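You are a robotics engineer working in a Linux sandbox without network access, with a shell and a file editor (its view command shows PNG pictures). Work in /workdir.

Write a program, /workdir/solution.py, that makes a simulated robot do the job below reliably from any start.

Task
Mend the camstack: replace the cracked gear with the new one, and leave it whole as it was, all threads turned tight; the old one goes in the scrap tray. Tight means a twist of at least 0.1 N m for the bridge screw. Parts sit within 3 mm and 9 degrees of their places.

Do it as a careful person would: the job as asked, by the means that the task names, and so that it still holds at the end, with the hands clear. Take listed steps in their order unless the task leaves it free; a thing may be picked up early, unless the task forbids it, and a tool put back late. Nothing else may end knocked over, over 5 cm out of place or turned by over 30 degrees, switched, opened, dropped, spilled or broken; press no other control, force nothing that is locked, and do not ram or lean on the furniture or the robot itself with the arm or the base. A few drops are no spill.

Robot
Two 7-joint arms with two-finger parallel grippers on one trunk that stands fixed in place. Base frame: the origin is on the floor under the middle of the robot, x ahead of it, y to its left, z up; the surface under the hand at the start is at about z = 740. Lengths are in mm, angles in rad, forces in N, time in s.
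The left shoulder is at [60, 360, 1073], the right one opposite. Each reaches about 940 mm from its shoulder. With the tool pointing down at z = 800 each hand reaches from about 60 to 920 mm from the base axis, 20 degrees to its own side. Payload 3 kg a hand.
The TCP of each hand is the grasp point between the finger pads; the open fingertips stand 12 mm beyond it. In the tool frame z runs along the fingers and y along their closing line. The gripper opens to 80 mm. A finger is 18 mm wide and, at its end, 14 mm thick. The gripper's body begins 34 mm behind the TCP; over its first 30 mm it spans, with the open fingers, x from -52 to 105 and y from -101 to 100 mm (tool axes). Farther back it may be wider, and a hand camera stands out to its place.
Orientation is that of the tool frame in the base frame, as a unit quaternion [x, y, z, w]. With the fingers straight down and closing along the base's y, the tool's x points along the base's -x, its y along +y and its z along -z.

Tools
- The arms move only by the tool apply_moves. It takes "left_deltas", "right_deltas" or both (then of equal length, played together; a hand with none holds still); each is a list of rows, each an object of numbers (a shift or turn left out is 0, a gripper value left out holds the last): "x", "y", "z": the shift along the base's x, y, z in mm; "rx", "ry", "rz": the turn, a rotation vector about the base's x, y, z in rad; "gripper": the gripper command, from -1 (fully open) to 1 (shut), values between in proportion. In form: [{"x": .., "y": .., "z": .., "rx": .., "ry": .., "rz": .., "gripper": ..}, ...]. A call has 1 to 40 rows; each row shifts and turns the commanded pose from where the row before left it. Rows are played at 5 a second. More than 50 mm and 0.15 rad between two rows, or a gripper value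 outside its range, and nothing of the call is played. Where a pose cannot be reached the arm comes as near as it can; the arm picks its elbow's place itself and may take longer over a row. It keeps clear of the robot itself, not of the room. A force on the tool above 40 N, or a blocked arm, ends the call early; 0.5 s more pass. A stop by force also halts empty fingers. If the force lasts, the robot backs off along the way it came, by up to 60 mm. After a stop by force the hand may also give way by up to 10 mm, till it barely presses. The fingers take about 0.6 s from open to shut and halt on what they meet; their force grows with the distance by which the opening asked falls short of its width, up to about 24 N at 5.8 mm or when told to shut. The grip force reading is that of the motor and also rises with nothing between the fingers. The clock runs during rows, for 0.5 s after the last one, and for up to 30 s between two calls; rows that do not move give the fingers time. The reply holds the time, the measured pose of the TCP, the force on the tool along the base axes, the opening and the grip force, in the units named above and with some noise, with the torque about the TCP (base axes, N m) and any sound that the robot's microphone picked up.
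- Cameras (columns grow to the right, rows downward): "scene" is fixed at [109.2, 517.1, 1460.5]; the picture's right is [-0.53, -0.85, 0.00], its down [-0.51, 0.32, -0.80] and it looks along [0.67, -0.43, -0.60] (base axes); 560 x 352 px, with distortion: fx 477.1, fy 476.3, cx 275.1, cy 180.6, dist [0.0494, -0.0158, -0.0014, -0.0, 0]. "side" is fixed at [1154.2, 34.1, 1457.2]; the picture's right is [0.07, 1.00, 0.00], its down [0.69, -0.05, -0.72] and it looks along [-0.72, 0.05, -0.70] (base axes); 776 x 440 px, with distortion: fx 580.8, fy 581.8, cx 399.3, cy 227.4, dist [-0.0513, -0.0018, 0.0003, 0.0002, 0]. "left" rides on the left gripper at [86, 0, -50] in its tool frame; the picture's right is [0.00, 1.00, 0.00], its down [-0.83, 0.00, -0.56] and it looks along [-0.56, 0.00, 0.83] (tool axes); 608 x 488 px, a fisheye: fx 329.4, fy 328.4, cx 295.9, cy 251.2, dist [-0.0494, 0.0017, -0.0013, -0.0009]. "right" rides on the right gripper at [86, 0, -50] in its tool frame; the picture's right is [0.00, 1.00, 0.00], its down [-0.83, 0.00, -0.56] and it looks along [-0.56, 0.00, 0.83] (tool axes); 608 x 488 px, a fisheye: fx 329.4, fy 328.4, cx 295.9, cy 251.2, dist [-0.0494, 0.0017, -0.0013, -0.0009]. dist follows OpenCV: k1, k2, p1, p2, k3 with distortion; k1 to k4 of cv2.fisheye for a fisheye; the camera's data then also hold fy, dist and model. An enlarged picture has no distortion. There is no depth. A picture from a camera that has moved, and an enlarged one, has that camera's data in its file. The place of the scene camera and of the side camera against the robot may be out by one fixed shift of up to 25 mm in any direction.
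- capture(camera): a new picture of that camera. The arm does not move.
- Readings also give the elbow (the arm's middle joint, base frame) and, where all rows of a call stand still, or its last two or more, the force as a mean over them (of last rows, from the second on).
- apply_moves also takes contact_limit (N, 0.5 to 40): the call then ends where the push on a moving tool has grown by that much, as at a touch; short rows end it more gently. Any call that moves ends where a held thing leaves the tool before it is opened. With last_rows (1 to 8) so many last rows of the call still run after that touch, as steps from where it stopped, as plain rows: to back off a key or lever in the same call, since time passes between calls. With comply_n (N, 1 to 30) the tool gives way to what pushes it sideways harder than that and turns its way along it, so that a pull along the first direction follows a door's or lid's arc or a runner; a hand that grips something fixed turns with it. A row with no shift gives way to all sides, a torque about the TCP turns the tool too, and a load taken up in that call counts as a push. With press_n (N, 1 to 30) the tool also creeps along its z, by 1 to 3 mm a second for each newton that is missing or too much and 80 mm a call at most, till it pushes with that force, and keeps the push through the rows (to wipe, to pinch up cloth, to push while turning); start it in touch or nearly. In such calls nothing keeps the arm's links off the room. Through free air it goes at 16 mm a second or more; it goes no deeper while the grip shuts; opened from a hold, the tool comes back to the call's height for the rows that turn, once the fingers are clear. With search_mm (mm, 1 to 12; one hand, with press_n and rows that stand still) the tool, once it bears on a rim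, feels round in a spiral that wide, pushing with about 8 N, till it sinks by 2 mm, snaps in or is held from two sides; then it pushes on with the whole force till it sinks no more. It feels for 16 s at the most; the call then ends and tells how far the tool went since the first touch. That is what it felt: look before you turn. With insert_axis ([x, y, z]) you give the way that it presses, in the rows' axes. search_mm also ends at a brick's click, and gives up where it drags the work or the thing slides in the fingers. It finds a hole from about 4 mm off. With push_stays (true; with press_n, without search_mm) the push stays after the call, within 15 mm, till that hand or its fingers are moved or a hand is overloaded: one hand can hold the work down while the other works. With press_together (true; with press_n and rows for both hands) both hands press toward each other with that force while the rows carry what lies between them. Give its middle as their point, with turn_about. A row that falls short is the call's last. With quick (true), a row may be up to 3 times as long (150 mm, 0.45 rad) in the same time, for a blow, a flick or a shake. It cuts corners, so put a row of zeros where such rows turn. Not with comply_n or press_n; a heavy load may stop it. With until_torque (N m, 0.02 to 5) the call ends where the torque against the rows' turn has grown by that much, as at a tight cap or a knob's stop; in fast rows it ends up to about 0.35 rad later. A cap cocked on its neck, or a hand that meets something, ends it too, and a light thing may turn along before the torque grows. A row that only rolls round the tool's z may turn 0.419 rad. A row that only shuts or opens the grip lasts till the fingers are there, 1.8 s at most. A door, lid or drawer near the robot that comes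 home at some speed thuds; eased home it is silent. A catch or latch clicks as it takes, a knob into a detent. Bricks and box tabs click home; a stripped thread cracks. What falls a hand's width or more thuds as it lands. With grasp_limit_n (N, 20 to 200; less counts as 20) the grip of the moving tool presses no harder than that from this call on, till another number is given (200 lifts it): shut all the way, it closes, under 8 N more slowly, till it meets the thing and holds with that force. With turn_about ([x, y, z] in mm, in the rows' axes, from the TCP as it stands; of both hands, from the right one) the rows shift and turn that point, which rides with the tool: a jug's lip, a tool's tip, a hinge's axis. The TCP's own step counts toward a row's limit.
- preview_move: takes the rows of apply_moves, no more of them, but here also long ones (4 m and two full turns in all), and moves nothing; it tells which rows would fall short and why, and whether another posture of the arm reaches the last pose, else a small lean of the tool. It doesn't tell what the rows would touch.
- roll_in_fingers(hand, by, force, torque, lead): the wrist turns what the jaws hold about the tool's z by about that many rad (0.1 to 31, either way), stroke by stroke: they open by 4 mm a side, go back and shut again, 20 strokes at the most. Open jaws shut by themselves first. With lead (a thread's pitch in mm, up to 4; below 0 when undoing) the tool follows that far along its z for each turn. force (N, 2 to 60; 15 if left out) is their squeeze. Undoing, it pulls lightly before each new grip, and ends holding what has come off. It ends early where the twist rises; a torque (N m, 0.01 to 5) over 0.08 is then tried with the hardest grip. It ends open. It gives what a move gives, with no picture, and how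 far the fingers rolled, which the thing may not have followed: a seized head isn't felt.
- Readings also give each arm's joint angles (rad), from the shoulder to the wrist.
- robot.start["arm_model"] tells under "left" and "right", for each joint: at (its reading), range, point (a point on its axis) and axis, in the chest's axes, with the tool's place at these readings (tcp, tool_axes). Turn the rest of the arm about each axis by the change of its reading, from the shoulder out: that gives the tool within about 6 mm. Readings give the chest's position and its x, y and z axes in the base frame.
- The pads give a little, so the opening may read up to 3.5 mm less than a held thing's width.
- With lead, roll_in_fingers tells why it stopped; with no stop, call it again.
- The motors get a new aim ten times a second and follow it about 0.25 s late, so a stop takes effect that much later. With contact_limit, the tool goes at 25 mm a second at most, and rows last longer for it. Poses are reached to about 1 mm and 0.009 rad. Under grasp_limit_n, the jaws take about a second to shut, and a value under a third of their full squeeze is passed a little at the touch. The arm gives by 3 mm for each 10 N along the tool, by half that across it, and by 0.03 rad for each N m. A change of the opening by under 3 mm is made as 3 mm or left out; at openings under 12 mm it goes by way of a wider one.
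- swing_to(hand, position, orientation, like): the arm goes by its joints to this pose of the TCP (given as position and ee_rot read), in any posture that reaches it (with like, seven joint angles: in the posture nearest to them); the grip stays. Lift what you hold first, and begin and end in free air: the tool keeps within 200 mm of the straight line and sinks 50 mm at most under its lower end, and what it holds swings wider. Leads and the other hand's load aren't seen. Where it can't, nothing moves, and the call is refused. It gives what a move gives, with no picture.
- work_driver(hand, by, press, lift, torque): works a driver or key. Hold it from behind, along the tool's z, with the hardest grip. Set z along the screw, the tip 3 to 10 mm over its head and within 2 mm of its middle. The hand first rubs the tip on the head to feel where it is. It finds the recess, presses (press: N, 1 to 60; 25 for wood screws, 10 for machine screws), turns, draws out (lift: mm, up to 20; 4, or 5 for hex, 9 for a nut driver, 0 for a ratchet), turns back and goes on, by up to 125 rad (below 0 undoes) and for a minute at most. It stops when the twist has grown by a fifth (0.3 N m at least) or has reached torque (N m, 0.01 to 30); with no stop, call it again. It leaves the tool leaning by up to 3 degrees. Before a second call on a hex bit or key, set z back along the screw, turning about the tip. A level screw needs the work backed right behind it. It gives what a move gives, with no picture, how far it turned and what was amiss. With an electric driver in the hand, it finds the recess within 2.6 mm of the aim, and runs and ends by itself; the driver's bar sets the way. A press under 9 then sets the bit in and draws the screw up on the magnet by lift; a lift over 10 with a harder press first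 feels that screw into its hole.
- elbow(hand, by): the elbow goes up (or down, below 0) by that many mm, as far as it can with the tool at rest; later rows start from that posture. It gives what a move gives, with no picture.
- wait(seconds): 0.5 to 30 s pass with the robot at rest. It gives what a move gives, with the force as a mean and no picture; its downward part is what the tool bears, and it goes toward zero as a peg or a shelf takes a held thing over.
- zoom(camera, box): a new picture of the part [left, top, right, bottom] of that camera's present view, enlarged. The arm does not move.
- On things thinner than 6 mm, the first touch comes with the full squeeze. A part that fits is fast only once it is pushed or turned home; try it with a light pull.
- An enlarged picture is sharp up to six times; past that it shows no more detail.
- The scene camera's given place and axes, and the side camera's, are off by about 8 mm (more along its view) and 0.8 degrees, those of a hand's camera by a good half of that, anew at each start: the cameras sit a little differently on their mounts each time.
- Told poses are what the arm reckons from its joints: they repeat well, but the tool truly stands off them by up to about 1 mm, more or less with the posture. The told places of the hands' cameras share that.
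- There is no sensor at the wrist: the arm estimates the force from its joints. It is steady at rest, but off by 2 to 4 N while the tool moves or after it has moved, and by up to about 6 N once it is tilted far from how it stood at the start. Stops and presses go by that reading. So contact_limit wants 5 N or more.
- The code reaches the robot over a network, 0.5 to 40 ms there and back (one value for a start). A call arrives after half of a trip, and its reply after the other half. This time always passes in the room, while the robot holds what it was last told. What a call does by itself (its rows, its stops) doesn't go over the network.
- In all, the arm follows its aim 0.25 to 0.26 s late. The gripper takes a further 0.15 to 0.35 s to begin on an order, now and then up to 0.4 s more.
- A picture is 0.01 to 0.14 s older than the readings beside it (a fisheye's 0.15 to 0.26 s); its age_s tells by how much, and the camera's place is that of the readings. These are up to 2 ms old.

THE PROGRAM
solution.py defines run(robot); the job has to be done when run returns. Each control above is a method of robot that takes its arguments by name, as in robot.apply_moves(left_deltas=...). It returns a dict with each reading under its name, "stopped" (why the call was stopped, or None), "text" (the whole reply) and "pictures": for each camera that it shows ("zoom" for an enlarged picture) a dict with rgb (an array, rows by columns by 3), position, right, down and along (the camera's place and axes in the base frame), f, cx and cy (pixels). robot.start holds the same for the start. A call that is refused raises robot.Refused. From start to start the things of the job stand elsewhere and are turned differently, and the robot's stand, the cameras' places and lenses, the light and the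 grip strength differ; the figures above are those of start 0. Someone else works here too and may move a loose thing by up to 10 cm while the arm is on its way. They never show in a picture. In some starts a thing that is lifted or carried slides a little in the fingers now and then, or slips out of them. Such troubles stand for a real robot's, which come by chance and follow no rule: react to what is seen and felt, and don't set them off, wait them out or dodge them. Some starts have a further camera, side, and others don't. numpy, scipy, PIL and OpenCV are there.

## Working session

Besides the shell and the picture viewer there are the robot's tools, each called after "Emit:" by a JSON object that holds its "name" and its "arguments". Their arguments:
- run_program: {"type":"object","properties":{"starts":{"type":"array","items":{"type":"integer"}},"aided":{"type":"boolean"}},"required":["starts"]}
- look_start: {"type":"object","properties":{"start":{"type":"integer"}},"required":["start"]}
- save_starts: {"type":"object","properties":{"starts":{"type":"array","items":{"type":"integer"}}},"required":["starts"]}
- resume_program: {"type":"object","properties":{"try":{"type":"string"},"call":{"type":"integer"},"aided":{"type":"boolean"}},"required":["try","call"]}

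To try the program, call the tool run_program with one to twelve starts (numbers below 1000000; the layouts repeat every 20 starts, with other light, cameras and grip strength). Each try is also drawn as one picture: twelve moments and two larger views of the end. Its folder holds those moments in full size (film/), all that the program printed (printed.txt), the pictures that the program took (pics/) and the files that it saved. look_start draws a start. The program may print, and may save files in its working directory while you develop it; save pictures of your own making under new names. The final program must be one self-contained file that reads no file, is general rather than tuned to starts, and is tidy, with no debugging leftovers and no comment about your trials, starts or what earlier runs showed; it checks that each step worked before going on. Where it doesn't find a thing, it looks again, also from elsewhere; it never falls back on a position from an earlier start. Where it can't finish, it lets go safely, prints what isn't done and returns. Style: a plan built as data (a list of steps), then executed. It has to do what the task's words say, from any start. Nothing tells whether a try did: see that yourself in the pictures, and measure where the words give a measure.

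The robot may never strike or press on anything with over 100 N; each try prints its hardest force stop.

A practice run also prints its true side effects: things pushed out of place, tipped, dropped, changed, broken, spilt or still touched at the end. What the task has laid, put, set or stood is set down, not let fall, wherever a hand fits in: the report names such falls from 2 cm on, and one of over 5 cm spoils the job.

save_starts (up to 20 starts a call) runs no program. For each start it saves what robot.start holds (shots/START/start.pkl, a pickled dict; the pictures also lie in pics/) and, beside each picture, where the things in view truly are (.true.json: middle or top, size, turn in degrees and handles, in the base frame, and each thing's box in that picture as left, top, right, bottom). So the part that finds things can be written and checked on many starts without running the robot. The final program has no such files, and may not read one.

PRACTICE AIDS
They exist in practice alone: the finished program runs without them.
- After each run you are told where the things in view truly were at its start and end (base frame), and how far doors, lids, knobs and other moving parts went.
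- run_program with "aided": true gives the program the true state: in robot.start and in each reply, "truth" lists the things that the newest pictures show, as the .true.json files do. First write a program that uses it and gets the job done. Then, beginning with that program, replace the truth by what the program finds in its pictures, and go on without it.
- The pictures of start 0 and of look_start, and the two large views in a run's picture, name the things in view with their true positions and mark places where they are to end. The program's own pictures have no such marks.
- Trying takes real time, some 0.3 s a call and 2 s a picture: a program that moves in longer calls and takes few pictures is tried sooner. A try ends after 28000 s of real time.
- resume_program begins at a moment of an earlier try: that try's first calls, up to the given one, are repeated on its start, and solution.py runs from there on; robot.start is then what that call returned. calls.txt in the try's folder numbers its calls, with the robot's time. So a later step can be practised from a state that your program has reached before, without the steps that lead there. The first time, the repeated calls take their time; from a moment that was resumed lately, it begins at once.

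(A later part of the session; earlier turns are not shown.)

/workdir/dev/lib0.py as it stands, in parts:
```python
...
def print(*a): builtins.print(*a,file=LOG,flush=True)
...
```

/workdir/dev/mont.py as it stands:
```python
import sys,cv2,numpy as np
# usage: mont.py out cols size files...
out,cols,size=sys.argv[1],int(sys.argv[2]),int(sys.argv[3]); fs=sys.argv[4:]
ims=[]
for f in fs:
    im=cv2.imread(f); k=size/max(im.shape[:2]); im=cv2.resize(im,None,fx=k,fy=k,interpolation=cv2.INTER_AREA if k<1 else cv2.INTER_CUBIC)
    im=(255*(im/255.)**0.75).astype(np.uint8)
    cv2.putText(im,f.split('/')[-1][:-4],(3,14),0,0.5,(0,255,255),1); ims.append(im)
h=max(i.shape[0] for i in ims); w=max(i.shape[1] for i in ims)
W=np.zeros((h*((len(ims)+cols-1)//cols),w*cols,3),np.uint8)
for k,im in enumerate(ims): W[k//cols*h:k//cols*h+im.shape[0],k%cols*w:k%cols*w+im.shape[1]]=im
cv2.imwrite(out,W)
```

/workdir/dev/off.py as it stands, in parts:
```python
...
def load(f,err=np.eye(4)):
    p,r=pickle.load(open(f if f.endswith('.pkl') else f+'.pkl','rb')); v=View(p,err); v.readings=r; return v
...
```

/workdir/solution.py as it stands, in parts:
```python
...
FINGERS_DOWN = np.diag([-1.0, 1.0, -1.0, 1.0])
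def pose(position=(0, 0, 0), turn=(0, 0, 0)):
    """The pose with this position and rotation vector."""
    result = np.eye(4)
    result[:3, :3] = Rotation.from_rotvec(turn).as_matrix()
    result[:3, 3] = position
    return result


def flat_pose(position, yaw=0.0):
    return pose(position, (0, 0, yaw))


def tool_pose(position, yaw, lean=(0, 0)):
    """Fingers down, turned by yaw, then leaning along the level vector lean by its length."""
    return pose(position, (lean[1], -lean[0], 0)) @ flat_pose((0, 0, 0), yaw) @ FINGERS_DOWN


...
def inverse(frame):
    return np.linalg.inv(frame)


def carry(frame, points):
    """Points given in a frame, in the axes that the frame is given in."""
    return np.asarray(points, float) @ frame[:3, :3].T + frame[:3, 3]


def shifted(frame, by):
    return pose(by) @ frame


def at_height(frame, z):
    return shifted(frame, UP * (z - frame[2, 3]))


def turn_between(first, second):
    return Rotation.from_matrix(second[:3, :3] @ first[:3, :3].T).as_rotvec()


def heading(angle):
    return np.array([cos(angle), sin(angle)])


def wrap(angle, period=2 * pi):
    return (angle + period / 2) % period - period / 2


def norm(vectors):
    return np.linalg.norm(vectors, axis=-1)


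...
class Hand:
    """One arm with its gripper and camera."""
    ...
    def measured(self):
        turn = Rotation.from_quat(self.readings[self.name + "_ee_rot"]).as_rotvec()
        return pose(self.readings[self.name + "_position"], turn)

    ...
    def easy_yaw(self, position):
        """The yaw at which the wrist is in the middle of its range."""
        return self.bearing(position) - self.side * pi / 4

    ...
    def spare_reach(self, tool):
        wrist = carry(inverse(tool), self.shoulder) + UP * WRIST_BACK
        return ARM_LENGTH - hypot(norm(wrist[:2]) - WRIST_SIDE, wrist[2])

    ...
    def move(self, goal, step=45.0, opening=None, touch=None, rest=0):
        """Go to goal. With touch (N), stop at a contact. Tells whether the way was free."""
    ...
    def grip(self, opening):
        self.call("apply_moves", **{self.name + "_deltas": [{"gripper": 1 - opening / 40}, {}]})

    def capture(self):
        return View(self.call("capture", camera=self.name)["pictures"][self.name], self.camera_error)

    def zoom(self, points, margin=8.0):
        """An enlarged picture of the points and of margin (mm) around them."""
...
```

```bash
cd /workdir; ls start0/pics; ls runs | tail -30; ls runs/021_start8 runs/021_start8/film; cat dev/lib0.py
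```

```text
000_left.json
000_left.png
000_right.json
000_right.png
000_scene.json
000_scene.png
000_side.json
000_side.png
005_start0
006_start0
007_start0
008_start0
008_start3
008_start4
009_start6
010_start0
011_start4
012_start4
013_start4
014_start0
015_start0
016_start0
017_start0
018_start10
019_start4
020_start0
021_start10
021_start11
021_start13
021_start15
021_start16
021_start21
021_start23
021_start26
021_start34
021_start37
021_start39
021_start8
runs/021_start8:
calls.txt
cl0.pkl
cl08.png
cl1.pkl
cl18.png
cl2.pkl
cl28.png
cr0.pkl
cr08.png
cr1.pkl
cr18.png
driver.pkl
driver8.png
film
film.png
gear.pkl
gear8.png
pics
printed.txt
sl.pkl
sl8.png
solution.py
sr.pkl
sr8.png
tray.pkl
tray8.png
truth.pkl

runs/021_start8/film:
00_0s.png
01_6s.png
02_6s.png
03_13s.png
04_18s.png
05_18s.png
06_25s.png
07_25s.png
08_32s.png
09_38s.png
10_38s.png
11_38s.png
import numpy as np, cv2
from scipy.spatial.transform import Rotation as R
np.set_printoptions(precision=2,suppress=True,linewidth=200)
DOWN=R.from_quat([0,1,0,0])
def ori(yaw=0,pitch=0,roll=0):
    # yaw about base z; pitch>0 leans the fingers toward +x (before yaw)
    return R.from_rotvec([0,0,np.radians(yaw)])*R.from_rotvec([0,-np.radians(pitch),0])*R.from_rotvec([np.radians(roll),0,0])*DOWN
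def project(pic,P):
    P=np.atleast_2d(np.array(P,float))-pic['position']
    c=np.stack([P@pic['right'],P@pic['down'],P@pic['along']],1)
    if pic.get('model')=='fisheye':
        r=np.hypot(c[:,0],c[:,1]); th=np.arctan2(r,c[:,2]); k=pic['dist']
        d=th*(1+k[0]*th**2+k[1]*th**4+k[2]*th**6+k[3]*th**8)/np.maximum(r,1e-9)
        return np.stack([pic['f']*c[:,0]*d+pic['cx'],pic['fy']*c[:,1]*d+pic['cy']],1)
    return np.stack([pic['f']*c[:,0]/c[:,2]+pic['cx'],pic.get('fy',pic['f'])*c[:,1]/c[:,2]+pic['cy']],1)
LOG=open('log.txt','w')
import builtins
def print(*a): builtins.print(*a,file=LOG,flush=True)
class B:
    def __init__(s,robot):
        s.robot=robot; s.r=robot.start; s.n=0
    def pos(s,h): return np.array(s.r[h+'_position'])
    def rot(s,h): return R.from_quat(s.r[h+'_ee_rot'])
    def show(s,h,tag=''):
        r=s.r
        print(tag,'t',r['time_s'],h,r[h+'_position'],r[h+'_ee_rot'],'F',r[h+'_ft_force'],'T',r[h+'_ft_torque'],'w',r[h+'_grip_width'],'gf',r[h+'_gripper_force'],'STOP' if r['stopped'] else '',r['stopped'] or '')
        for l in r['text'].split('\n'):
            if not l.startswith(('time_s','left_','right_','chest','left joints','right joints')): print('   |',l)
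    def call(s,name,h,**k):
        s.r=getattr(s.robot,name)(**k); s.show(h,name); return s.r
    def go(s,h,p=None,rot=None,step=40,grip=None,still=1,**kw):
        p0=s.pos(h); q0=s.rot(h)
        q1=rot if rot is not None else q0
        d=np.zeros(3) if p is None else np.array(p)-p0; w=(q1*q0.inv()).as_rotvec()
        n=int(max(np.linalg.norm(d)/step,np.linalg.norm(w)/0.12))+1
        rows=[dict(x=d[0]/n,y=d[1]/n,z=d[2]/n,rx=w[0]/n,ry=w[1]/n,rz=w[2]/n) for _ in range(n)]+[{} for _ in range(still)]
        if grip is not None: rows[0]['gripper']=1-grip/40
        s.r=s.robot.apply_moves(**{h+'_deltas':rows},**kw); s.show(h,'go'); return s.r
    def grip(s,h,w,**kw):
        s.r=s.robot.apply_moves(**{h+'_deltas':[{'gripper':1-w/40},{},{}]},**kw); s.show(h,'grip'); return s.r
    def save(s,pic,name):
        import pickle
        cv2.imwrite(name+'.png',pic['rgb'][:,:,::-1]); pickle.dump((pic,{k:v for k,v in s.r.items() if k!='pictures'}),open(name+'.pkl','wb'))
    def cap(s,c,name=None):
        z=s.robot.capture(camera=c); p=z['pictures'][c]; s.r={**s.r,**z}
        if name: s.save(p,name)
        return p
    def cam(s,h):
        q=s.rot(h); p=dict(position=s.pos(h)+q.apply([86,0,-50]),right=q.apply([0,1,0]),down=q.apply([-.8266,0,-.5627]),along=q.apply([-.5627,0,.8266]),f=329.4,fy=328.4,cx=295.9,cy=251.2,dist=[-0.0494,0.0017,-0.0013,-0.0009],model='fisheye')
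        return p
    def zoom(s,h,P,rad,name=None):
        c=s.cam(h); u=project(c,P)[0]; r=max(rad*329/np.linalg.norm(np.array(P)-c['position']),20)
        box=[int(max(0,u[0]-r)),int(max(0,u[1]-r)),int(min(608,u[0]+r)),int(min(488,u[1]+r))]
        z=s.robot.zoom(camera=h,box=box); p=z['pictures']['zoom']; s.r={**s.r,**z}
        if name: s.save(p,name)
        return p
    def look(s,h,P,dist,yaw=0,elev=90):
        # put the camera at dist from P, looking at it from elevation elev
        q=ori(yaw,(90-elev)-34.24)
        al=q.apply([-.5627,0,.8266]); cp=np.array(P)-dist*al
        return s.go(h,cp-q.apply([86,0,-50]),q)
    def truth(s,name=None):
        for t in s.r.get('truth',[]):
            if name is None or name in t['name']: print('   T',t['name'],t.get('centre'),t.get('yaw'),t.get('tilt'))
```

View /workdir/start0/pics/000_side.png

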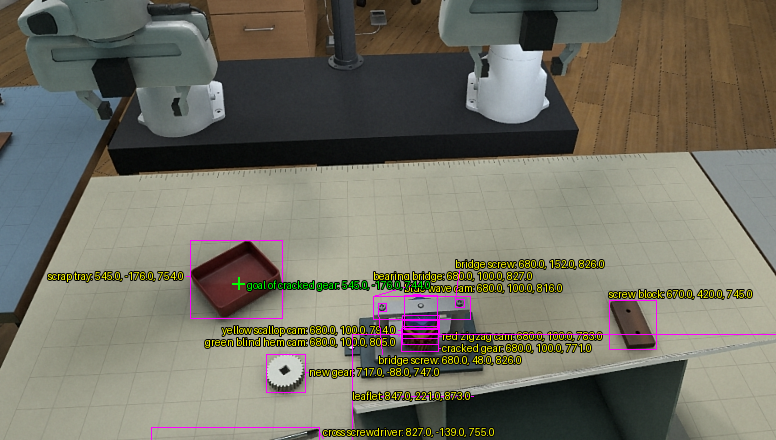

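```bash
cd /workdir; python3 - <<'E'
import json,glob,pickle
for n in range(20):
    T={}
    for f in sorted(glob.glob(f'shots/{n}/pics/*.true.json')):
        d=json.load(open(f))
        for t in (d if isinstance(d,list) else d.get('things',d)):
            T.setdefault(t['name'],t)
    if n==0:
        for t in T.values(): print(t)
    s=f'L{n:<2d}'
    for k,a in (('bearing bridge','C'),('new gear','G'),('cross screwdriver','D'),('scrap tray','T'),('leaflet','Lf'),('screw block','B')):
        t=T.get(k)
        s+=f"  {a}({t['centre'][0]:.0f},{t['centre'][1]:.0f},{t['yaw']:.0f})" if t else f'  {a}-'
    print(s)
E
```

```text
{'name': 'new gear', 'centre': [717.0, -88.0, 747.0], 'size': [52.0, 52.0, 14.0], 'yaw': 34.0, 'tilt': 0, 'foot_top_z': [740.0, 754.0], 'box': [96, 228, 124, 259]}
{'name': 'red zigzag cam', 'centre': [680.0, 100.0, 783.0], 'size': [50.0, 50.0, 11.0], 'yaw': -90.0, 'tilt': 0, 'foot_top_z': [778.0, 789.0], 'box': [185, 217, 221, 243]}
{'name': 'yellow scallop cam', 'centre': [680.0, 100.0, 794.0], 'size': [50.0, 50.0, 11.0], 'yaw': -90.0, 'tilt': 0, 'foot_top_z': [789.0, 800.0], 'box': [185, 221, 220, 241]}
{'name': 'green blind hem cam', 'centre': [680.0, 100.0, 805.0], 'size': [50.0, 50.0, 11.0], 'yaw': -90.0, 'tilt': 0, 'foot_top_z': [800.0, 811.0], 'box': [186, 225, 218, 243]}
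{'name': 'blue wave cam', 'centre': [680.0, 100.0, 816.0], 'size': [50.0, 49.0, 11.0], 'yaw': -90.0, 'tilt': 0, 'foot_top_z': [811.0, 822.0], 'box': [180, 230, 211, 265]}
{'name': 'bearing bridge', 'centre': [680.0, 100.0, 827.0], 'size': [128.0, 22.0, 8.0], 'yaw': -90.0, 'tilt': 0, 'foot_top_z': [823.0, 831.0], 'box': [147, 242, 245, 261]}
{'name': 'bridge screw', 'centre': [680.0, 152.0, 826.0], 'size': [11.0, 11.0, 17.0], 'yaw': -90.0, 'tilt': 0, 'foot_top_z': [818.0, 835.0], 'box': [229, 250, 238, 258]}
{'name': 'cracked gear', 'centre': [680.0, 100.0, 771.0], 'size': [52.0, 52.0, 14.0], 'yaw': -90.0, 'tilt': 0, 'foot_top_z': [764.0, 778.0], 'box': [187, 210, 224, 240]}
{'name': 'scrap', 'top': [545.0, -176.0, 744.0], 'size': [104.0, 94.0], 'yaw': -53.0}
{'name': 'scrap tray', 'centre': [545.0, -176.0, 754.0], 'size': [110.0, 100.0, 28.0], 'yaw': -53.0, 'tilt': 0, 'foot_top_z': [740.0, 768.0], 'box': [11, 101, 88, 205]}
{'name': 'leaflet', 'centre': [847.0, 221.0, 873.0], 'size': [420.0, 193.0, 265.0], 'yaw': -84.0, 'tilt': 0, 'foot_top_z': [740.0, 1005.0], 'box': [135, 249, 466, 450]}
{'name': 'screw block', 'centre': [670.0, 420.0, 745.0], 'size': [80.0, 40.0, 11.0], 'yaw': 0.0, 'tilt': 0, 'foot_top_z': [740.0, 751.0], 'box': [407, 189, 445, 240]}
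{'name': 'cross screwdriver', 'centre': [827.0, -139.0, 755.0], 'size': [204.0, 34.0, 31.0], 'yaw': 104.0, 'tilt': 0, 'foot_top_z': [740.0, 771.0], 'handles': [[841.0, -194.0, 755.0]], 'box': [69, 278, 148, 315]}
L0   C(680,100,-90)  G(717,-88,34)  D(827,-139,104)  T(545,-176,-53)  Lf(847,221,-84)  B(670,420,0)
L1   C(730,0,-90)  G(620,-99,-171)  D(822,-177,83)  T(681,-323,-163)  Lf-  B(720,320,0)
L2   C(730,50,-90)  G(631,-13,80)  D(794,-227,120)  T(627,-205,0)  Lf-  B(720,370,0)
L3   C(680,50,-90)  G(747,-124,112)  D(718,-297,65)  T(554,-123,49)  Lf(908,162,-86)  B(670,370,0)
L4   C(680,100,-90)  G(677,-72,149)  D(701,-226,114)  T(545,-189,-82)  Lf(951,161,-86)  B(670,420,0)
L5   C(680,100,-90)  G(584,-47,44)  D(804,-147,87)  T(673,-171,31)  Lf-  B(670,420,0)
L6   C(680,0,-90)  G(758,-129,-17)  D(774,-298,90)  T(616,-214,103)  Lf(930,94,-84)  B(670,320,0)
L7   C(680,50,-90)  G(731,-91,-157)  D(744,-241,57)  T(598,-211,-81)  Lf-  B(670,370,0)
L8   C(780,100,-90)  G(614,110,-73)  D(902,-134,95)  T(794,-102,-111)  Lf-  B-
L9   C(730,50,-90)  G(604,-88,-32)  D(832,-245,79)  T(611,-230,-58)  Lf-  B(720,370,0)
L10  C(780,50,-90)  G(816,-107,168)  D-  T(701,-169,-80)  Lf-  B-
L11  C(680,100,-90)  G(822,5,-57)  D(758,-147,53)  T(577,-69,30)  Lf-  B(670,420,0)
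L12  C(730,50,-90)  G(537,26,-105)  D(749,-214,95)  T(634,-139,-171)  Lf-  B(720,370,0)
L13  C(730,50,-90)  G(835,86,-17)  D-  T(646,-129,148)  Lf-  B(720,370,0)
L14  C(730,100,-90)  G(785,225,36)  D(748,-217,87)  T(593,-115,-96)  Lf-  B-
L15  C(730,100,-90)  G(843,67,-180)  D(760,-105,90)  T(598,2,130)  Lf-  B(720,420,0)
L16  C(680,100,-90)  G(799,10,137)  D-  T(686,-144,-109)  Lf-  B(670,420,0)
L17  C(680,100,-90)  G(596,0,115)  D(813,-182,64)  T(621,-144,165)  Lf(947,205,-81)  B(670,420,0)
L18  C(680,0,-90)  G(789,-43,-124)  D(788,-210,86)  T(571,-204,-90)  Lf-  B(670,320,0)
L19  C(680,100,-90)  G(741,-91,180)  D(711,-243,76)  T(528,14,-128)  Lf-  B(670,420,0)
```

```bash
cd /workdir; python3 dev/mont.py v/a.png 3 600 runs/021_start8/sl8.png runs/021_start8/sr8.png runs/021_start8/cl08.png runs/021_start15/sl15.png runs/021_start15/sr15.png runs/021_start15/gear15.png; ls runs/021_start15
```

```text
calls.txt
cl0.pkl
cl015.png
cl1.pkl
cl115.png
cl2.pkl
cl215.png
cr0.pkl
cr015.png
cr1.pkl
cr115.png
driver.pkl
driver15.png
film
film.png
gear.pkl
gear15.png
pics
printed.txt
sl.pkl
sl15.png
solution.py
sr.pkl
sr15.png
tray.pkl
tray15.png
truth.pkl
```

View /workdir/v/a.png

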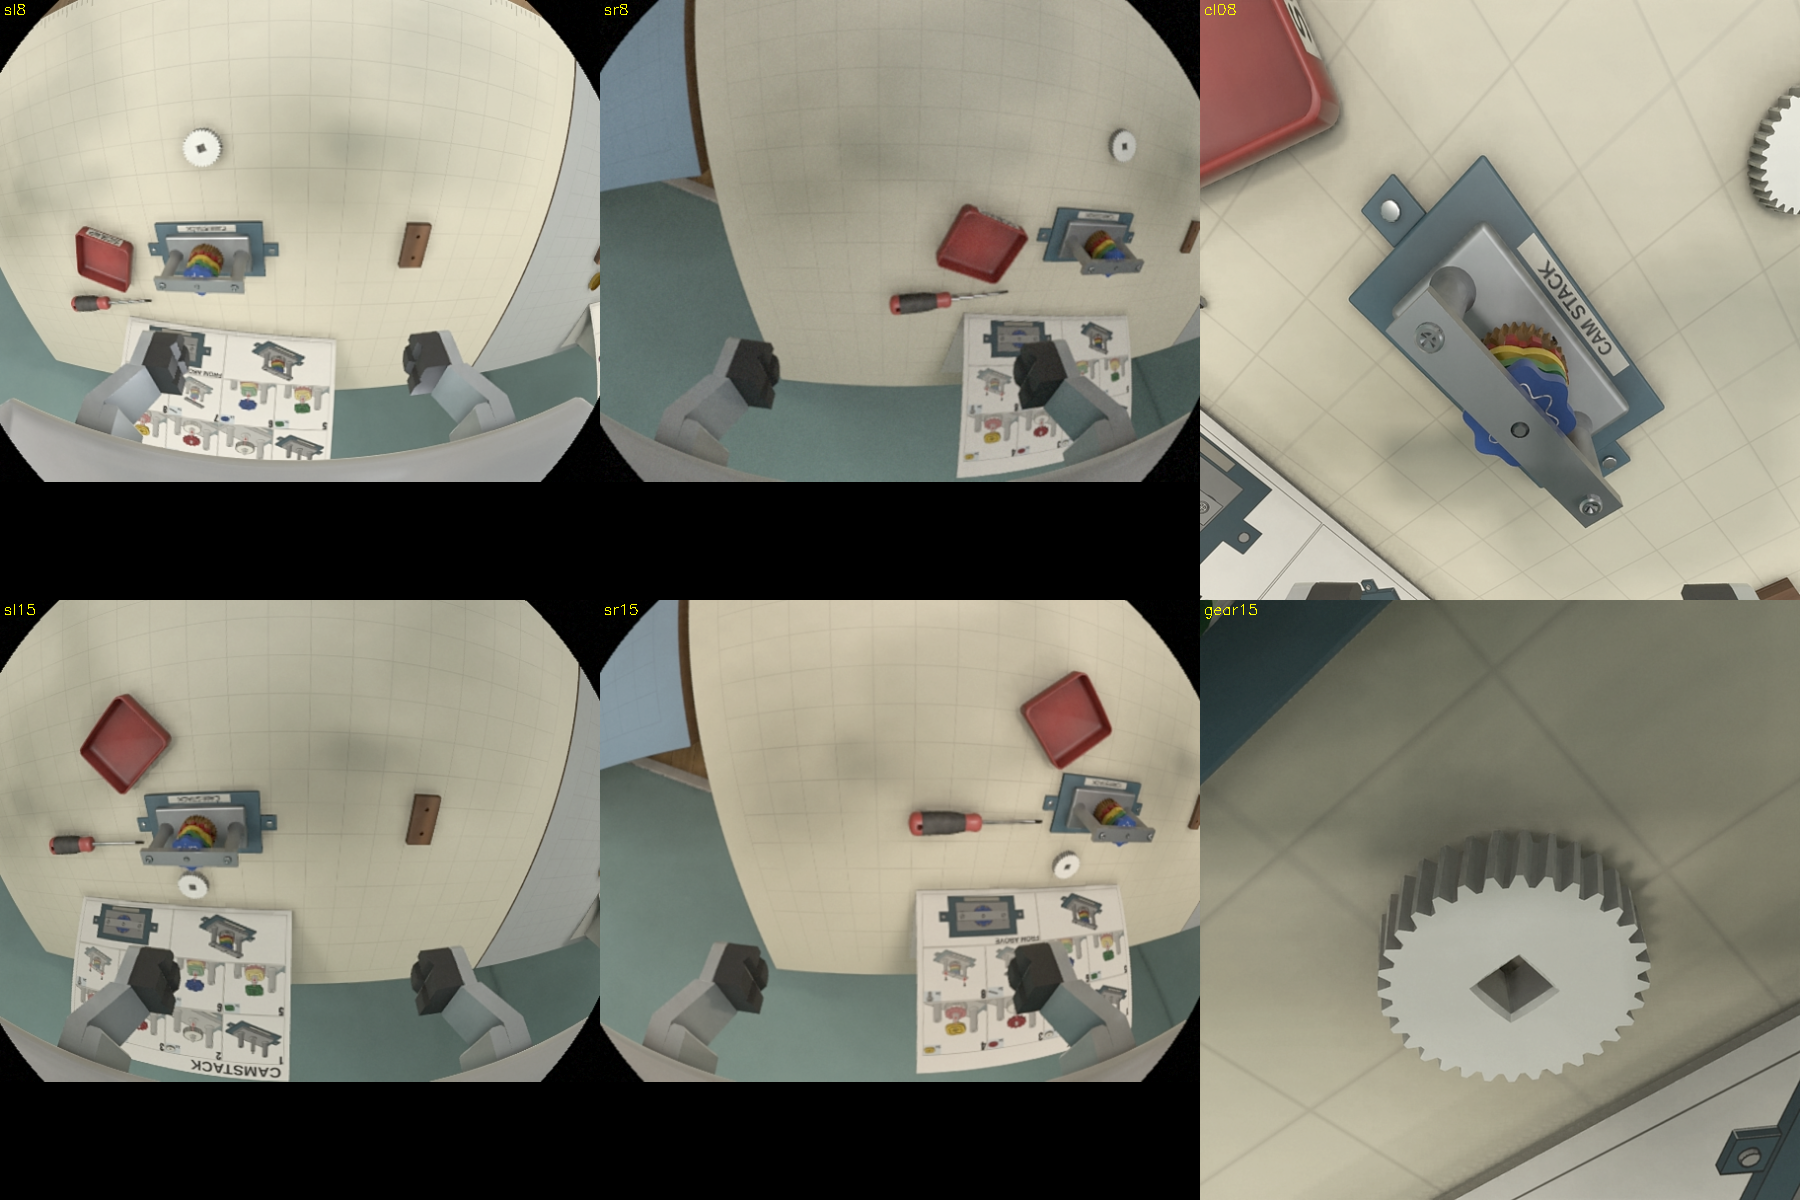

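```bash
cd /workdir; cat > dev/p2.py <<'E'
import pickle,builtins
LOG=open('log.txt','w')
np.set_printoptions(precision=2,suppress=True,linewidth=200)
def log(*a): builtins.print(*a,file=LOG,flush=True)
def run(robot):
    rd=dict(robot.start); L=Hand(robot,'left',rd); R=Hand(robot,'right',rd); T={}
    def save(v,name):
        for t in rd.get('truth',[]): T[t['name']]=t
        pickle.dump((v.picture,{k:x for k,x in rd.items() if k not in('pictures','arm_model')}),open(name+'.pkl','wb'))
        log('   ',name,[{k:t.get(k) for k in('centre','yaw','tilt','handles','foot_top_z')} for t in rd['truth'] if 'driver' in t['name']])
    def mv(H,g,tag,**k):
        ok=H.move(g,**k); log(tag,H.name,ok,rd['stopped'],H.measured[:3,3],'goal',g[:3,3],'rot err %.3f'%norm(turn_between(g,H.measured)),'w',H.width,'F',rd[H.name+'_ft_force'],'j',rd[H.name+'_joint angles'])
        if not ok: log(rd['text'][:400])
    mv(R,tool_pose((620,-230,1090),0),'survey',rest=2); save(R.capture(),'sr')
    t=T['cross screwdriver']; D=flat_pose([*t['centre'][:2],755.5],radians(t['yaw']))
    for roll in np.radians(np.arange(0,45,1)):
        g=D@pose((20,0,0),(-roll,0,0))@FINGERS_DOWN
        low=carry(g,[(x,y,12.3) for x in(-9,9) for y in(-23,23)])[:,2].min()
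        g=g@pose((0,0,-max(0,741.5-low)/cos(roll)))
        if R.spare_reach(g)>2: break
    log('roll',np.degrees(roll),'held',(inverse(g)@D)[:3,3])
    held=inverse(g)@D
    up=g@pose((0,0,-110))
    mv(R,at_height(up,980),'over',opening=18); mv(R,up,'hover',rest=2); save(R.zoom(carry(D,DRIVER.corners)),'hov')
    mv(R,g@pose((0,0,-30)),'near'); mv(R,g,'down',touch=8); R.grip(0); log('w',R.width,rd['stopped']); save(R.capture(),'grip')
    mv(R,shifted(g,(0,0,60)),'lift',step=20,rest=2); save(R.capture(),'lift')
    mv(R,at_height(up,960),'up',rest=2); save(R.capture(),'up')
    b=radians(20); H=tool_pose((560,-20,950),b+pi,pi/2*heading(b))
    mv(L,tool_pose((500,250,1110),-pi/2),'lpark')
    mv(R,H,'hand',rest=2); save(R.capture(),'ho')
    Dh=R.measured@held; c=carry(Dh,(-68,0,0)); yaw=atan2(Dh[1,1],Dh[0,1])-pi/2
    yaw=L.easy_yaw(c)+wrap(yaw-L.easy_yaw(c),pi); log('left yaw',np.degrees(yaw))
    G=tool_pose(c,yaw)
    mv(L,shifted(G,(0,0,70)),'lover',opening=55,rest=2); save(L.capture(),'lover')
    mv(L,shifted(G,(0,0,-3)),'ldown',touch=6); L.grip(0); log('w',L.width); save(L.capture(),'lgrip')
    R.grip(30); mv(R,H@pose((0,0,-70)),'rback',rest=2); save(R.capture(),'rback'); save(L.capture(),'lheld')
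    mv(R,H,'rin',touch=8); R.grip(0); log('w',R.width); L.grip(55); mv(L,shifted(G,(0,0,70)),'lup'); mv(L,tool_pose((500,250,1110),-pi/2),'lpark'); save(R.capture(),'back')
    mv(R,at_height(up,960),'up',rest=2); save(R.capture(),'up2')
    mv(R,shifted(g,(0,0,20)),'near'); mv(R,shifted(g,(0,0,-1)),'down',touch=6); R.grip(18); mv(R,up,'up',rest=2); save(R.capture(),'end')
E
cat src/*.py dev/p2.py > solution.py
```

```text
(no output)
```

Emit:
{"name": "run_program", "arguments": {"starts": [8,11,10], "aided": true}}

```text
start 8: the program ran to its end; ended at 54 s after 38 calls; force stops 0; side effects: none; picture: runs/022_start8/film.png
truly, at the start (base frame, mm): new gear middle [614.0, 110.0, 747.0], turned -73.0 degrees; red zigzag cam middle [780.0, 100.0, 783.0], turned -90.0 degrees; yellow scallop cam middle [780.0, 100.0, 794.0], turned -90.0 degrees; green blind hem cam middle [780.0, 100.0, 805.0], turned -90.0 degrees; blue wave cam middle [780.0, 100.0, 816.0], turned -90.0 degrees; bearing bridge middle [780.0, 100.0, 827.0], turned -90.0 degrees; bridge screw middle [780.0, 152.0, 826.0], turned -90.0 degrees; bridge screw middle [780.0, 48.0, 826.0], turned -90.0 degrees; cracked gear middle [780.0, 100.0, 771.0], turned -90.0 degrees; scrap top [794.0, -102.0, 744.0], turned -111.0 degrees; scrap tray middle [794.0, -102.0, 754.0], turned -111.0 degrees; cross screwdriver middle [902.0, -134.0, 755.0], turned 95.0 degrees
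truly, at the end (base frame, mm): new gear middle [614.0, 110.0, 747.0], turned -73.0 degrees; red zigzag cam middle [780.0, 100.0, 783.0], turned -90.0 degrees; yellow scallop cam middle [780.0, 100.0, 794.0], turned -90.0 degrees; green blind hem cam middle [780.0, 100.0, 805.0], turned -90.0 degrees; blue wave cam middle [780.0, 100.0, 816.0], turned -90.0 degrees; bearing bridge middle [780.0, 100.0, 827.0], turned -90.0 degrees; bridge screw middle [780.0, 152.0, 826.0], turned -90.0 degrees; bridge screw middle [780.0, 48.0, 826.0], turned -90.0 degrees; cracked gear middle [780.0, 100.0, 771.0], turned -90.0 degrees; scrap top [795.0, -102.0, 744.0], turned -111.0 degrees; scrap tray middle [795.0, -102.0, 754.0], turned -111.0 degrees; cross screwdriver middle [909.0, -134.0, 755.0], turned 94.0 degrees; leaflet middle [1063.0, 93.0, 873.0], turned -96.0 degrees

start 11: the program ran to its end; ended at 55 s after 38 calls; force stops 0; side effects: none; picture: runs/022_start11/film.png
truly, at the start (base frame, mm): new gear middle [822.0, 5.0, 747.0], turned -57.0 degrees; red zigzag cam middle [680.0, 100.0, 783.0], turned -90.0 degrees; yellow scallop cam middle [680.0, 100.0, 794.0], turned -90.0 degrees; green blind hem cam middle [680.0, 100.0, 805.0], turned -90.0 degrees; blue wave cam middle [680.0, 100.0, 816.0], turned -90.0 degrees; bearing bridge middle [680.0, 100.0, 827.0], turned -90.0 degrees; bridge screw middle [680.0, 152.0, 826.0], turned -90.0 degrees; bridge screw middle [680.0, 48.0, 826.0], turned -90.0 degrees; cracked gear middle [680.0, 100.0, 771.0], turned -90.0 degrees; scrap top [577.0, -69.0, 744.0], turned 30.0 degrees; scrap tray middle [577.0, -69.0, 754.0], turned 30.0 degrees; cross screwdriver middle [758.0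, -147.0, 755.0], turned 53.0 degrees; screw block middle [670.0, 420.0, 745.0], turned 0.0 degrees
truly, at the end (base frame, mm): new gear middle [822.0, 5.0, 747.0], turned -57.0 degrees; red zigzag cam middle [680.0, 100.0, 783.0], turned -90.0 degrees; yellow scallop cam middle [680.0, 100.0, 794.0], turned -90.0 degrees; green blind hem cam middle [680.0, 100.0, 805.0], turned -90.0 degrees; blue wave cam middle [680.0, 100.0, 816.0], turned -90.0 degrees; bearing bridge middle [680.0, 100.0, 827.0], turned -90.0 degrees; bridge screw middle [680.0, 152.0, 826.0], turned -90.0 degrees; bridge screw middle [680.0, 48.0, 826.0], turned -90.0 degrees; cracked gear middle [680.0, 100.0, 771.0], turned -90.0 degrees; scrap top [577.0, -69.0, 744.0], turned 30.0 degrees; cross screwdriver middle [759.0, -145.0, 755.0], turned 53.0 degrees; scrap tray middle [577.0, -69.0, 754.0], turned 30.0 degrees; leaflet middle [980.0, 104.0, 873.0], turned -90.0 degrees; screw block middle [670.0, 420.0, 745.0], turned 0.0 degrees

start 10: the program ran to its end; ended at 57 s after 38 calls; force stops 0; side effects: none; picture: runs/022_start10/film.png
truly, at the start (base frame, mm): new gear middle [816.0, -107.0, 747.0], turned 168.0 degrees; red zigzag cam middle [780.0, 50.0, 783.0], turned -90.0 degrees; yellow scallop cam middle [780.0, 50.0, 794.0], turned -90.0 degrees; green blind hem cam middle [780.0, 50.0, 805.0], turned -90.0 degrees; blue wave cam middle [780.0, 50.0, 816.0], turned -90.0 degrees; bearing bridge middle [780.0, 50.0, 827.0], turned -90.0 degrees; bridge screw middle [780.0, 102.0, 826.0], turned -90.0 degrees; bridge screw middle [780.0, -2.0, 826.0], turned -90.0 degrees; cracked gear middle [780.0, 50.0, 771.0], turned -90.0 degrees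; scrap top [701.0, -169.0, 744.0], turned -80.0 degrees; scrap tray middle [701.0, -169.0, 754.0], turned -80.0 degrees
truly, at the end (base frame, mm): new gear middle [816.0, -107.0, 747.0], turned 168.0 degrees; red zigzag cam middle [780.0, 50.0, 783.0], turned -90.0 degrees; yellow scallop cam middle [780.0, 50.0, 794.0], turned -90.0 degrees; green blind hem cam middle [780.0, 50.0, 805.0], turned -90.0 degrees; blue wave cam middle [780.0, 50.0, 816.0], turned -90.0 degrees; bearing bridge middle [780.0, 50.0, 827.0], turned -90.0 degrees; bridge screw middle [780.0, 102.0, 826.0], turned -90.0 degrees; bridge screw middle [780.0, -2.0, 826.0], turned -90.0 degrees; cracked gear middle [780.0, 50.0, 771.0], turned -90.0 degrees; scrap top [701.0, -169.0, 744.0], turned -80.0 degrees; cross screwdriver middle [898.0, -239.0, 755.0], turned 84.0 degrees; scrap tray middle [701.0, -169.0, 754.0], turned -80.0 degrees; leaflet middle [1000.0, 167.0, 873.0], turned -82.0 degrees
```

```bash
cd /workdir; cut -c1-230 runs/022_start8/log.txt; for s in 10 11; do echo; grep -v '^[a-z]* [a-z]* True None' runs/022_start$s/log.txt | cut -c1-200; done
```

```text
survey right True None [ 619.8 -230.5 1089.6] goal [ 620. -230. 1090.] rot err 0.002 w 79.9 F [0.7, 1.7, -0.4] j [0.166, 0.066, 0.063, 1.937, -0.005, 1.136, 0.23]
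    sr [{'centre': [902.0, -134.0, 755.0], 'yaw': 95.0, 'tilt': 0, 'handles': [[908.0, -191.0, 755.0]], 'foot_top_z': [740.0, 771.0]}]
roll 29.000000000000004 held [20.    0.    9.04]
over right True None [ 841.9 -119.7  979.1] goal [ 842.76 -119.11  980.  ] rot err 0.003 w 18.4 F [0.6, 1.6, 0.1] j [0.169, 0.747, 0.178, 1.377, -0.408, 0.56, -1.089]
hover right True None [ 842.2 -119.9  859.3] goal [ 842.76 -119.11  859.62] rot err 0.006 w 18.4 F [1.2, 0.4, 0.3] j [0.209, 0.937, 0.108, 1.354, -0.464, 0.386, -1.011]
    hov [{'centre': [902.0, -134.0, 755.0], 'yaw': 95.0, 'tilt': 0, 'handles': [[908.0, -191.0, 755.0]], 'foot_top_z': [740.0, 771.0]}]
near right True None [ 880.9 -116.   788.6] goal [ 881.4  -115.73  789.65] rot err 0.005 w 18.4 F [1.7, 0.0, 0.0] j [0.216, 1.253, 0.124, 0.96, -0.431, 0.463, -1.084]
down right True None [ 895.3 -114.7  764.4] goal [ 895.89 -114.46  763.41] rot err 0.008 w 18.4 F [0.2, 0.9, 2.4] j [0.232, 1.45, 0.145, 0.654, -0.394, 0.565, -1.154]
w 0.0 None
    grip [{'centre': [909.0, -134.0, 755.0], 'yaw': 94.0, 'tilt': 22, 'handles': [[913.0, -190.0, 755.0]], 'foot_top_z': [734.0, 776.0]}]
lift right True None [ 895.2 -115.7  823.4] goal [ 895.89 -114.46  823.41] rot err 0.008 w 0.0 F [1.1, 1.1, 0.7] j [0.211, 1.251, 0.15, 0.871, -0.408, 0.553, -1.131]
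    lift [{'centre': [909.0, -134.0, 755.0], 'yaw': 94.0, 'tilt': 22, 'handles': [[913.0, -190.0, 755.0]], 'foot_top_z': [734.0, 776.0]}]
up right True None [ 842.7 -120.1  959.2] goal [ 842.76 -119.11  960.  ] rot err 0.008 w 0.0 F [0.5, 0.9, 0.7] j [0.171, 0.775, 0.175, 1.379, -0.421, 0.532, -1.073]
    up [{'centre': [909.0, -134.0, 755.0], 'yaw': 94.0, 'tilt': 22, 'handles': [[913.0, -190.0, 755.0]], 'foot_top_z': [734.0, 776.0]}]
lpark left True None [ 500.2  250.6 1109.9] goal [ 500.  250. 1110.] rot err 0.004 w 79.9 F [0.7, 1.8, 0.8] j [0.297, -0.311, -0.049, 2.304, -0.016, 1.152, -1.318]
hand right False None [558.7 -21.7 948.7] goal [560. -20. 950.] rot err 0.003 w 0.0 F [4.6, 1.2, 3.3] j [0.33, 0.304, 0.351, 2.442, -2.8, 1.211, -0.234]
time_s: 22.3
left_position: [500.1, 250.6, 1109.9]
left_ee_rot: [0.707, 0.707, -0.001, -0.001]
left_ft_force: [-0.3, 1.3, -0.6]
left_mean force: [-0.18, 1.25, -0.58]
left_ft_torque: [-0.06, 0.21, 0.15]
left_grip_width: 79.9
left_gripper_force: 0.0
left_joint angles: [0.297, -0.311, -0.049, 2.304, -0.016, 1.152, -1.312]
left_elbow: [44.1, 368.9, 1399.0]
right_position: [558.7, -21.7, 948.7]
right_e
    ho [{'centre': [909.0, -134.0, 755.0], 'yaw': 94.0, 'tilt': 22, 'handles': [[913.0, -190.0, 755.0]], 'foot_top_z': [734.0, 776.0]}]
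left yaw -9.143520973924995
lover left True None [ 566.9  -18.3 1106.2] goal [ 567.2   -18.63 1106.7 ] rot err 0.003 w 55.1 F [1.4, 1.9, -0.2] j [0.449, 0.241, 0.215, 1.67, -0.052, 1.234, 0.517]
    lover [{'centre': [909.0, -134.0, 755.0], 'yaw': 94.0, 'tilt': 22, 'handles': [[913.0, -190.0, 755.0]], 'foot_top_z': [734.0, 776.0]}]
ldown left True None [ 566.8  -18.2 1033.2] goal [ 567.2   -18.63 1033.7 ] rot err 0.003 w 55.1 F [0.3, 1.4, -0.6] j [0.449, 0.29, 0.211, 1.791, -0.066, 1.066, 0.525]
w 0.0
    lgrip [{'centre': [909.0, -134.0, 755.0], 'yaw': 94.0, 'tilt': 22, 'handles': [[913.0, -190.0, 755.0]], 'foot_top_z': [734.0, 776.0]}]
rback right True None [494.3 -44.  949.9] goal [494.22 -43.94 950.  ] rot err 0.001 w 30.1 F [4.5, 0.8, 2.8] j [0.36, 0.173, 0.391, 2.646, -2.73, 1.285, -0.194]
    rback []
    lheld []
rin right True None [560.  -19.7 949.8] goal [560. -20. 950.] rot err 0.003 w 30.1 F [2.9, 0.9, 3.5] j [0.337, 0.304, 0.346, 2.435, -2.801, 1.204, -0.234]
w 0.0
lup left True None [ 567.1  -17.9 1106.2] goal [ 567.2   -18.63 1106.7 ] rot err 0.005 w 55.3 F [0.6, 0.9, -1.4] j [0.447, 0.239, 0.216, 1.67, -0.052, 1.234, 0.515]
lpark left True None [ 499.3  250.4 1109. ] goal [ 500.  250. 1110.] rot err 0.006 w 55.3 F [0.9, 0.0, 0.2] j [0.269, -0.314, -0.023, 2.311, -0.005, 1.145, -1.326]
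    back [{'centre': [909.0, -134.0, 755.0], 'yaw': 94.0, 'tilt': 22, 'handles': [[913.0, -190.0, 755.0]], 'foot_top_z': [734.0, 776.0]}]
up right True None [ 843.4 -118.7  960.5] goal [ 842.76 -119.11  960.  ] rot err 0.002 w 0.0 F [0.7, 1.4, 0.0] j [0.012, 0.815, 0.394, 1.354, -0.663, 0.586, -0.96]
    up2 [{'centre': [909.0, -134.0, 755.0], 'yaw': 94.0, 'tilt': 22, 'handles': [[913.0, -190.0, 755.0]], 'foot_top_z': [734.0, 776.0]}]
near right True None [ 896.4 -113.5  783.8] goal [ 895.89 -114.46  783.41] rot err 0.004 w 0.0 F [0.8, 0.8, 0.4] j [0.152, 1.405, 0.326, 0.716, -0.639, 0.59, -1.079]
down right False None [ 896.6 -114.2  765.1] goal [ 895.89 -114.46  762.41] rot err 0.005 w 0.0 F [0.3, 1.1, 1.9] j [0.173, 1.494, 0.326, 0.595, -0.618, 0.614, -1.114]
time_s: 51.0
left_position: [499.4, 250.1, 1109.2]
left_ee_rot: [0.708, 0.706, 0.0, 0.001]
left_ft_force: [0.4, 0.2, -0.2]
left_ft_torque: [0.0, 0.26, 0.12]
left_grip_width: 55.3
left_gripper_force: 0.1
left_joint angles: [0.269, -0.314, -0.023, 2.311, -0.005, 1.143, -1.323]
left_elbow: [42.0, 367.1, 1398.9]
right_position: [896.6, -114.2, 765.1]
right_ee_rot: [0.715, -0.653, 0.17, -0.183]
right_f
up right True None [ 842.7 -118.8  857.6] goal [ 842.76 -119.11  859.62] rot err 0.004 w 18.0 F [0.5, 0.8, 0.1] j [0.077, 0.97, 0.288, 1.328, -0.712, 0.436, -0.887]
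    end [{'centre': [909.0, -134.0, 755.0], 'yaw': 94.0, 'tilt': 22, 'handles': [[913.0, -190.0, 755.0]], 'foot_top_z': [734.0, 776.0]}]

    sr [{'centre': [898.0, -238.0, 755.0], 'yaw': 85.0, 'tilt': 0, 'handles': [[893.0, -295.0, 755.0]], 'foot_top_z': [740.0, 771.0]}]
roll 19.0 held [20.    0.    5.41]
    hov [{'centre': [898.0, -238.0, 755.0], 'yaw': 85.0, 'tilt': 0, 'handles': [[893.0, -295.0, 755.0]], 'foot_top_z': [740.0, 771.0]}]
w 4.9 None
    grip [{'centre': [898.0, -238.0, 756.0], 'yaw': 85.0, 'tilt': 1, 'handles': [[893.0, -295.0, 755.0]], 'foot_top_z': [740.0, 771.0]}]
    lift [{'centre': [897.0, -239.0, 816.0], 'yaw': 84.0, 'tilt': 2, 'handles': [[892.0, -295.0, 815.0]], 'foot_top_z': [799.0, 832.0]}]
    up [{'centre': [862.0, -235.0, 955.0], 'yaw': 84.0, 'tilt': 2, 'handles': [[857.0, -292.0, 954.0]], 'foot_top_z': [938.0, 971.0]}]
    ho [{'centre': [564.0, -18.0, 971.0], 'yaw': 121.0, 'tilt': 90, 'handles': [[565.0, -18.0, 1027.0]], 'foot_top_z': [868.0, 1073.0]}]
left yaw 1.0301172733126631
    lover [{'centre': [564.0, -18.0, 971.0], 'yaw': 122.0, 'tilt': 90, 'handles': [[565.0, -18.0, 1027.0]], 'foot_top_z': [868.0, 1073.0]}]
ldown left False stopped in row 2 (left hand): the force on the tool changed by as much as was asked; the commanded pose now lies on the row's line, as far along as the tool got [ 565.4  -18.  1036.9]
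time_s: 30.3
left_position: [565.4, -18.0, 1036.9]
left_ee_rot: [-0.008, 1.0, 0.0, 0.001]
left_ft_force: [0.7, 0.7, 1.3]
left_ft_torque: [-0.03, 0.31, 0.16]
left_grip_width: 55.0
left_gripper_force: 0.1
left_joint angles: [0.482, 0.281, 0.176, 1.791, -0.058, 1.073, 0.695]
left_elbow: [200.1, 269.9, 1354.1]
right_position: [559.2, -20.4, 948.2]
right_ee_rot: [0.699, 0.123, 0.693, -0.123]
right_ft_f
w 34.1
    lgrip [{'centre': [563.0, -18.0, 969.0], 'yaw': -177.0, 'tilt': 89, 'handles': [[565.0, -18.0, 1025.0]], 'foot_top_z': [867.0, 1071.0]}]
    rback [{'centre': [563.0, -18.0, 969.0], 'yaw': -174.0, 'tilt': 89, 'handles': [[564.0, -18.0, 1025.0]], 'foot_top_z': [866.0, 1071.0]}]
    lheld [{'centre': [563.0, -18.0, 969.0], 'yaw': -174.0, 'tilt': 89, 'handles': [[564.0, -18.0, 1025.0]], 'foot_top_z': [866.0, 1071.0]}]
w 5.1
    back [{'centre': [563.0, -18.0, 969.0], 'yaw': 166.0, 'tilt': 89, 'handles': [[565.0, -18.0, 1025.0]], 'foot_top_z': [866.0, 1071.0]}]
up right False None [ 862.  -214.8  957.4] goal [ 862.31 -214.8   960.  ] rot err 0.012 w 5.1 F [0.3, -0.3, 0.0] j [-0.113, 0.878, 0.464, 1.204, -0.565, 0.848, -1.023]
time_s: 50.6
left_position: [499.7, 250.2, 1110.0]
left_ee_rot: [0.707, 0.707, 0.0, -0.002]
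left_ft_force: [0.7, 0.3, -1.5]
left_mean force: [0.67, 0.41, -1.36]
left_ft_torque: [-0.05, 0.12, 0.12]
left_grip_width: 55.0
left_gripper_force: 0.0
left_joint angles: [0.309, -0.312, -0.058, 2.304, -0.021, 1.152, -1.309]
left_elbow: [43.2, 370.1, 1399.1]
right_position: [862.0, -214.8, 957.4]
right_ee_ro
    up2 [{'centre': [862.0, -236.0, 953.0], 'yaw': 84.0, 'tilt': 4, 'handles': [[857.0, -292.0, 952.0]], 'foot_top_z': [935.0, 971.0]}]
near right False None [ 898.6 -218.1  783.1] goal [ 897.99 -217.92  780.62] rot err 0.007 w 5.1 F [-0.5, -0.6, 1.6] j [0.021, 1.367, 0.363, 0.731, -0.578, 0.785, -1.086]
time_s: 52.2
left_position: [499.3, 250.1, 1110.2]
left_ee_rot: [0.707, 0.707, 0.0, -0.002]
left_ft_force: [0.2, 0.5, -1.6]
left_ft_torque: [-0.13, 0.08, 0.08]
left_grip_width: 55.0
left_gripper_force: 0.0
left_joint angles: [0.309, -0.312, -0.058, 2.304, -0.023, 1.152, -1.309]
left_elbow: [43.2, 370.1, 1399.1]
right_position: [898.6, -218.1, 783.1]
right_ee_rot: [-0.665, 0.727, -0.124, 0.114]
rig
down right False stopped in row 1 (right hand): the force on the tool changed by as much as was asked; the commanded pose now lies on the row's line, as far along as the tool got [ 897.8 -218.2  759.2
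time_s: 54.0
left_position: [499.6, 250.2, 1110.0]
left_ee_rot: [0.707, 0.707, 0.0, -0.002]
left_ft_force: [0.6, 0.4, -1.7]
left_ft_torque: [-0.11, 0.12, 0.05]
left_grip_width: 55.0
left_gripper_force: 0.0
left_joint angles: [0.309, -0.312, -0.058, 2.304, -0.021, 1.152, -1.309]
left_elbow: [43.2, 370.1, 1399.1]
right_position: [897.8, -218.2, 759.2]
right_ee_rot: [-0.666, 0.728, -0.122, 0.107]
rig
    end [{'centre': [898.0, -239.0, 755.0], 'yaw': 84.0, 'tilt': 0, 'handles': [[892.0, -295.0, 755.0]], 'foot_top_z': [740.0, 771.0]}]

    sr [{'centre': [758.0, -147.0, 755.0], 'yaw': 53.0, 'tilt': 0, 'handles': [[724.0, -192.0, 755.0]], 'foot_top_z': [740.0, 771.0]}]
roll 0.0 held [20.  0.  0.]
    hov [{'centre': [758.0, -147.0, 755.0], 'yaw': 53.0, 'tilt': 0, 'handles': [[724.0, -192.0, 755.0]], 'foot_top_z': [740.0, 771.0]}]
w 5.0 None
    grip [{'centre': [758.0, -147.0, 755.0], 'yaw': 53.0, 'tilt': 0, 'handles': [[725.0, -192.0, 755.0]], 'foot_top_z': [740.0, 771.0]}]
    lift [{'centre': [758.0, -147.0, 816.0], 'yaw': 53.0, 'tilt': 0, 'handles': [[725.0, -192.0, 815.0]], 'foot_top_z': [800.0, 831.0]}]
    up [{'centre': [759.0, -147.0, 960.0], 'yaw': 53.0, 'tilt': 0, 'handles': [[725.0, -192.0, 960.0]], 'foot_top_z': [945.0, 976.0]}]
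    ho [{'centre': [559.0, -22.0, 969.0], 'yaw': -142.0, 'tilt': 90, 'handles': [[560.0, -21.0, 1026.0]], 'foot_top_z': [867.0, 1071.0]}]
left yaw -160.30307928837718
    lover [{'centre': [560.0, -22.0, 969.0], 'yaw': -145.0, 'tilt': 90, 'handles': [[560.0, -22.0, 1026.0]], 'foot_top_z': [867.0, 1071.0]}]
w 33.6
    lgrip [{'centre': [559.0, -22.0, 969.0], 'yaw': -146.0, 'tilt': 90, 'handles': [[560.0, -21.0, 1025.0]], 'foot_top_z': [867.0, 1071.0]}]
    rback [{'centre': [559.0, -21.0, 968.0], 'yaw': -146.0, 'tilt': 90, 'handles': [[560.0, -21.0, 1025.0]], 'foot_top_z': [866.0, 1070.0]}]
    lheld [{'centre': [559.0, -21.0, 968.0], 'yaw': -146.0, 'tilt': 90, 'handles': [[560.0, -21.0, 1025.0]], 'foot_top_z': [866.0, 1070.0]}]
w 5.0
    back [{'centre': [559.0, -22.0, 967.0], 'yaw': -123.0, 'tilt': 90, 'handles': [[560.0, -21.0, 1024.0]], 'foot_top_z': [865.0, 1070.0]}]
    up2 [{'centre': [759.0, -145.0, 961.0], 'yaw': 53.0, 'tilt': 1, 'handles': [[725.0, -191.0, 960.0]], 'foot_top_z': [944.0, 977.0]}]
    end [{'centre': [759.0, -145.0, 755.0], 'yaw': 53.0, 'tilt': 0, 'handles': [[725.0, -190.0, 755.0]], 'foot_top_z': [740.0, 771.0]}]
```

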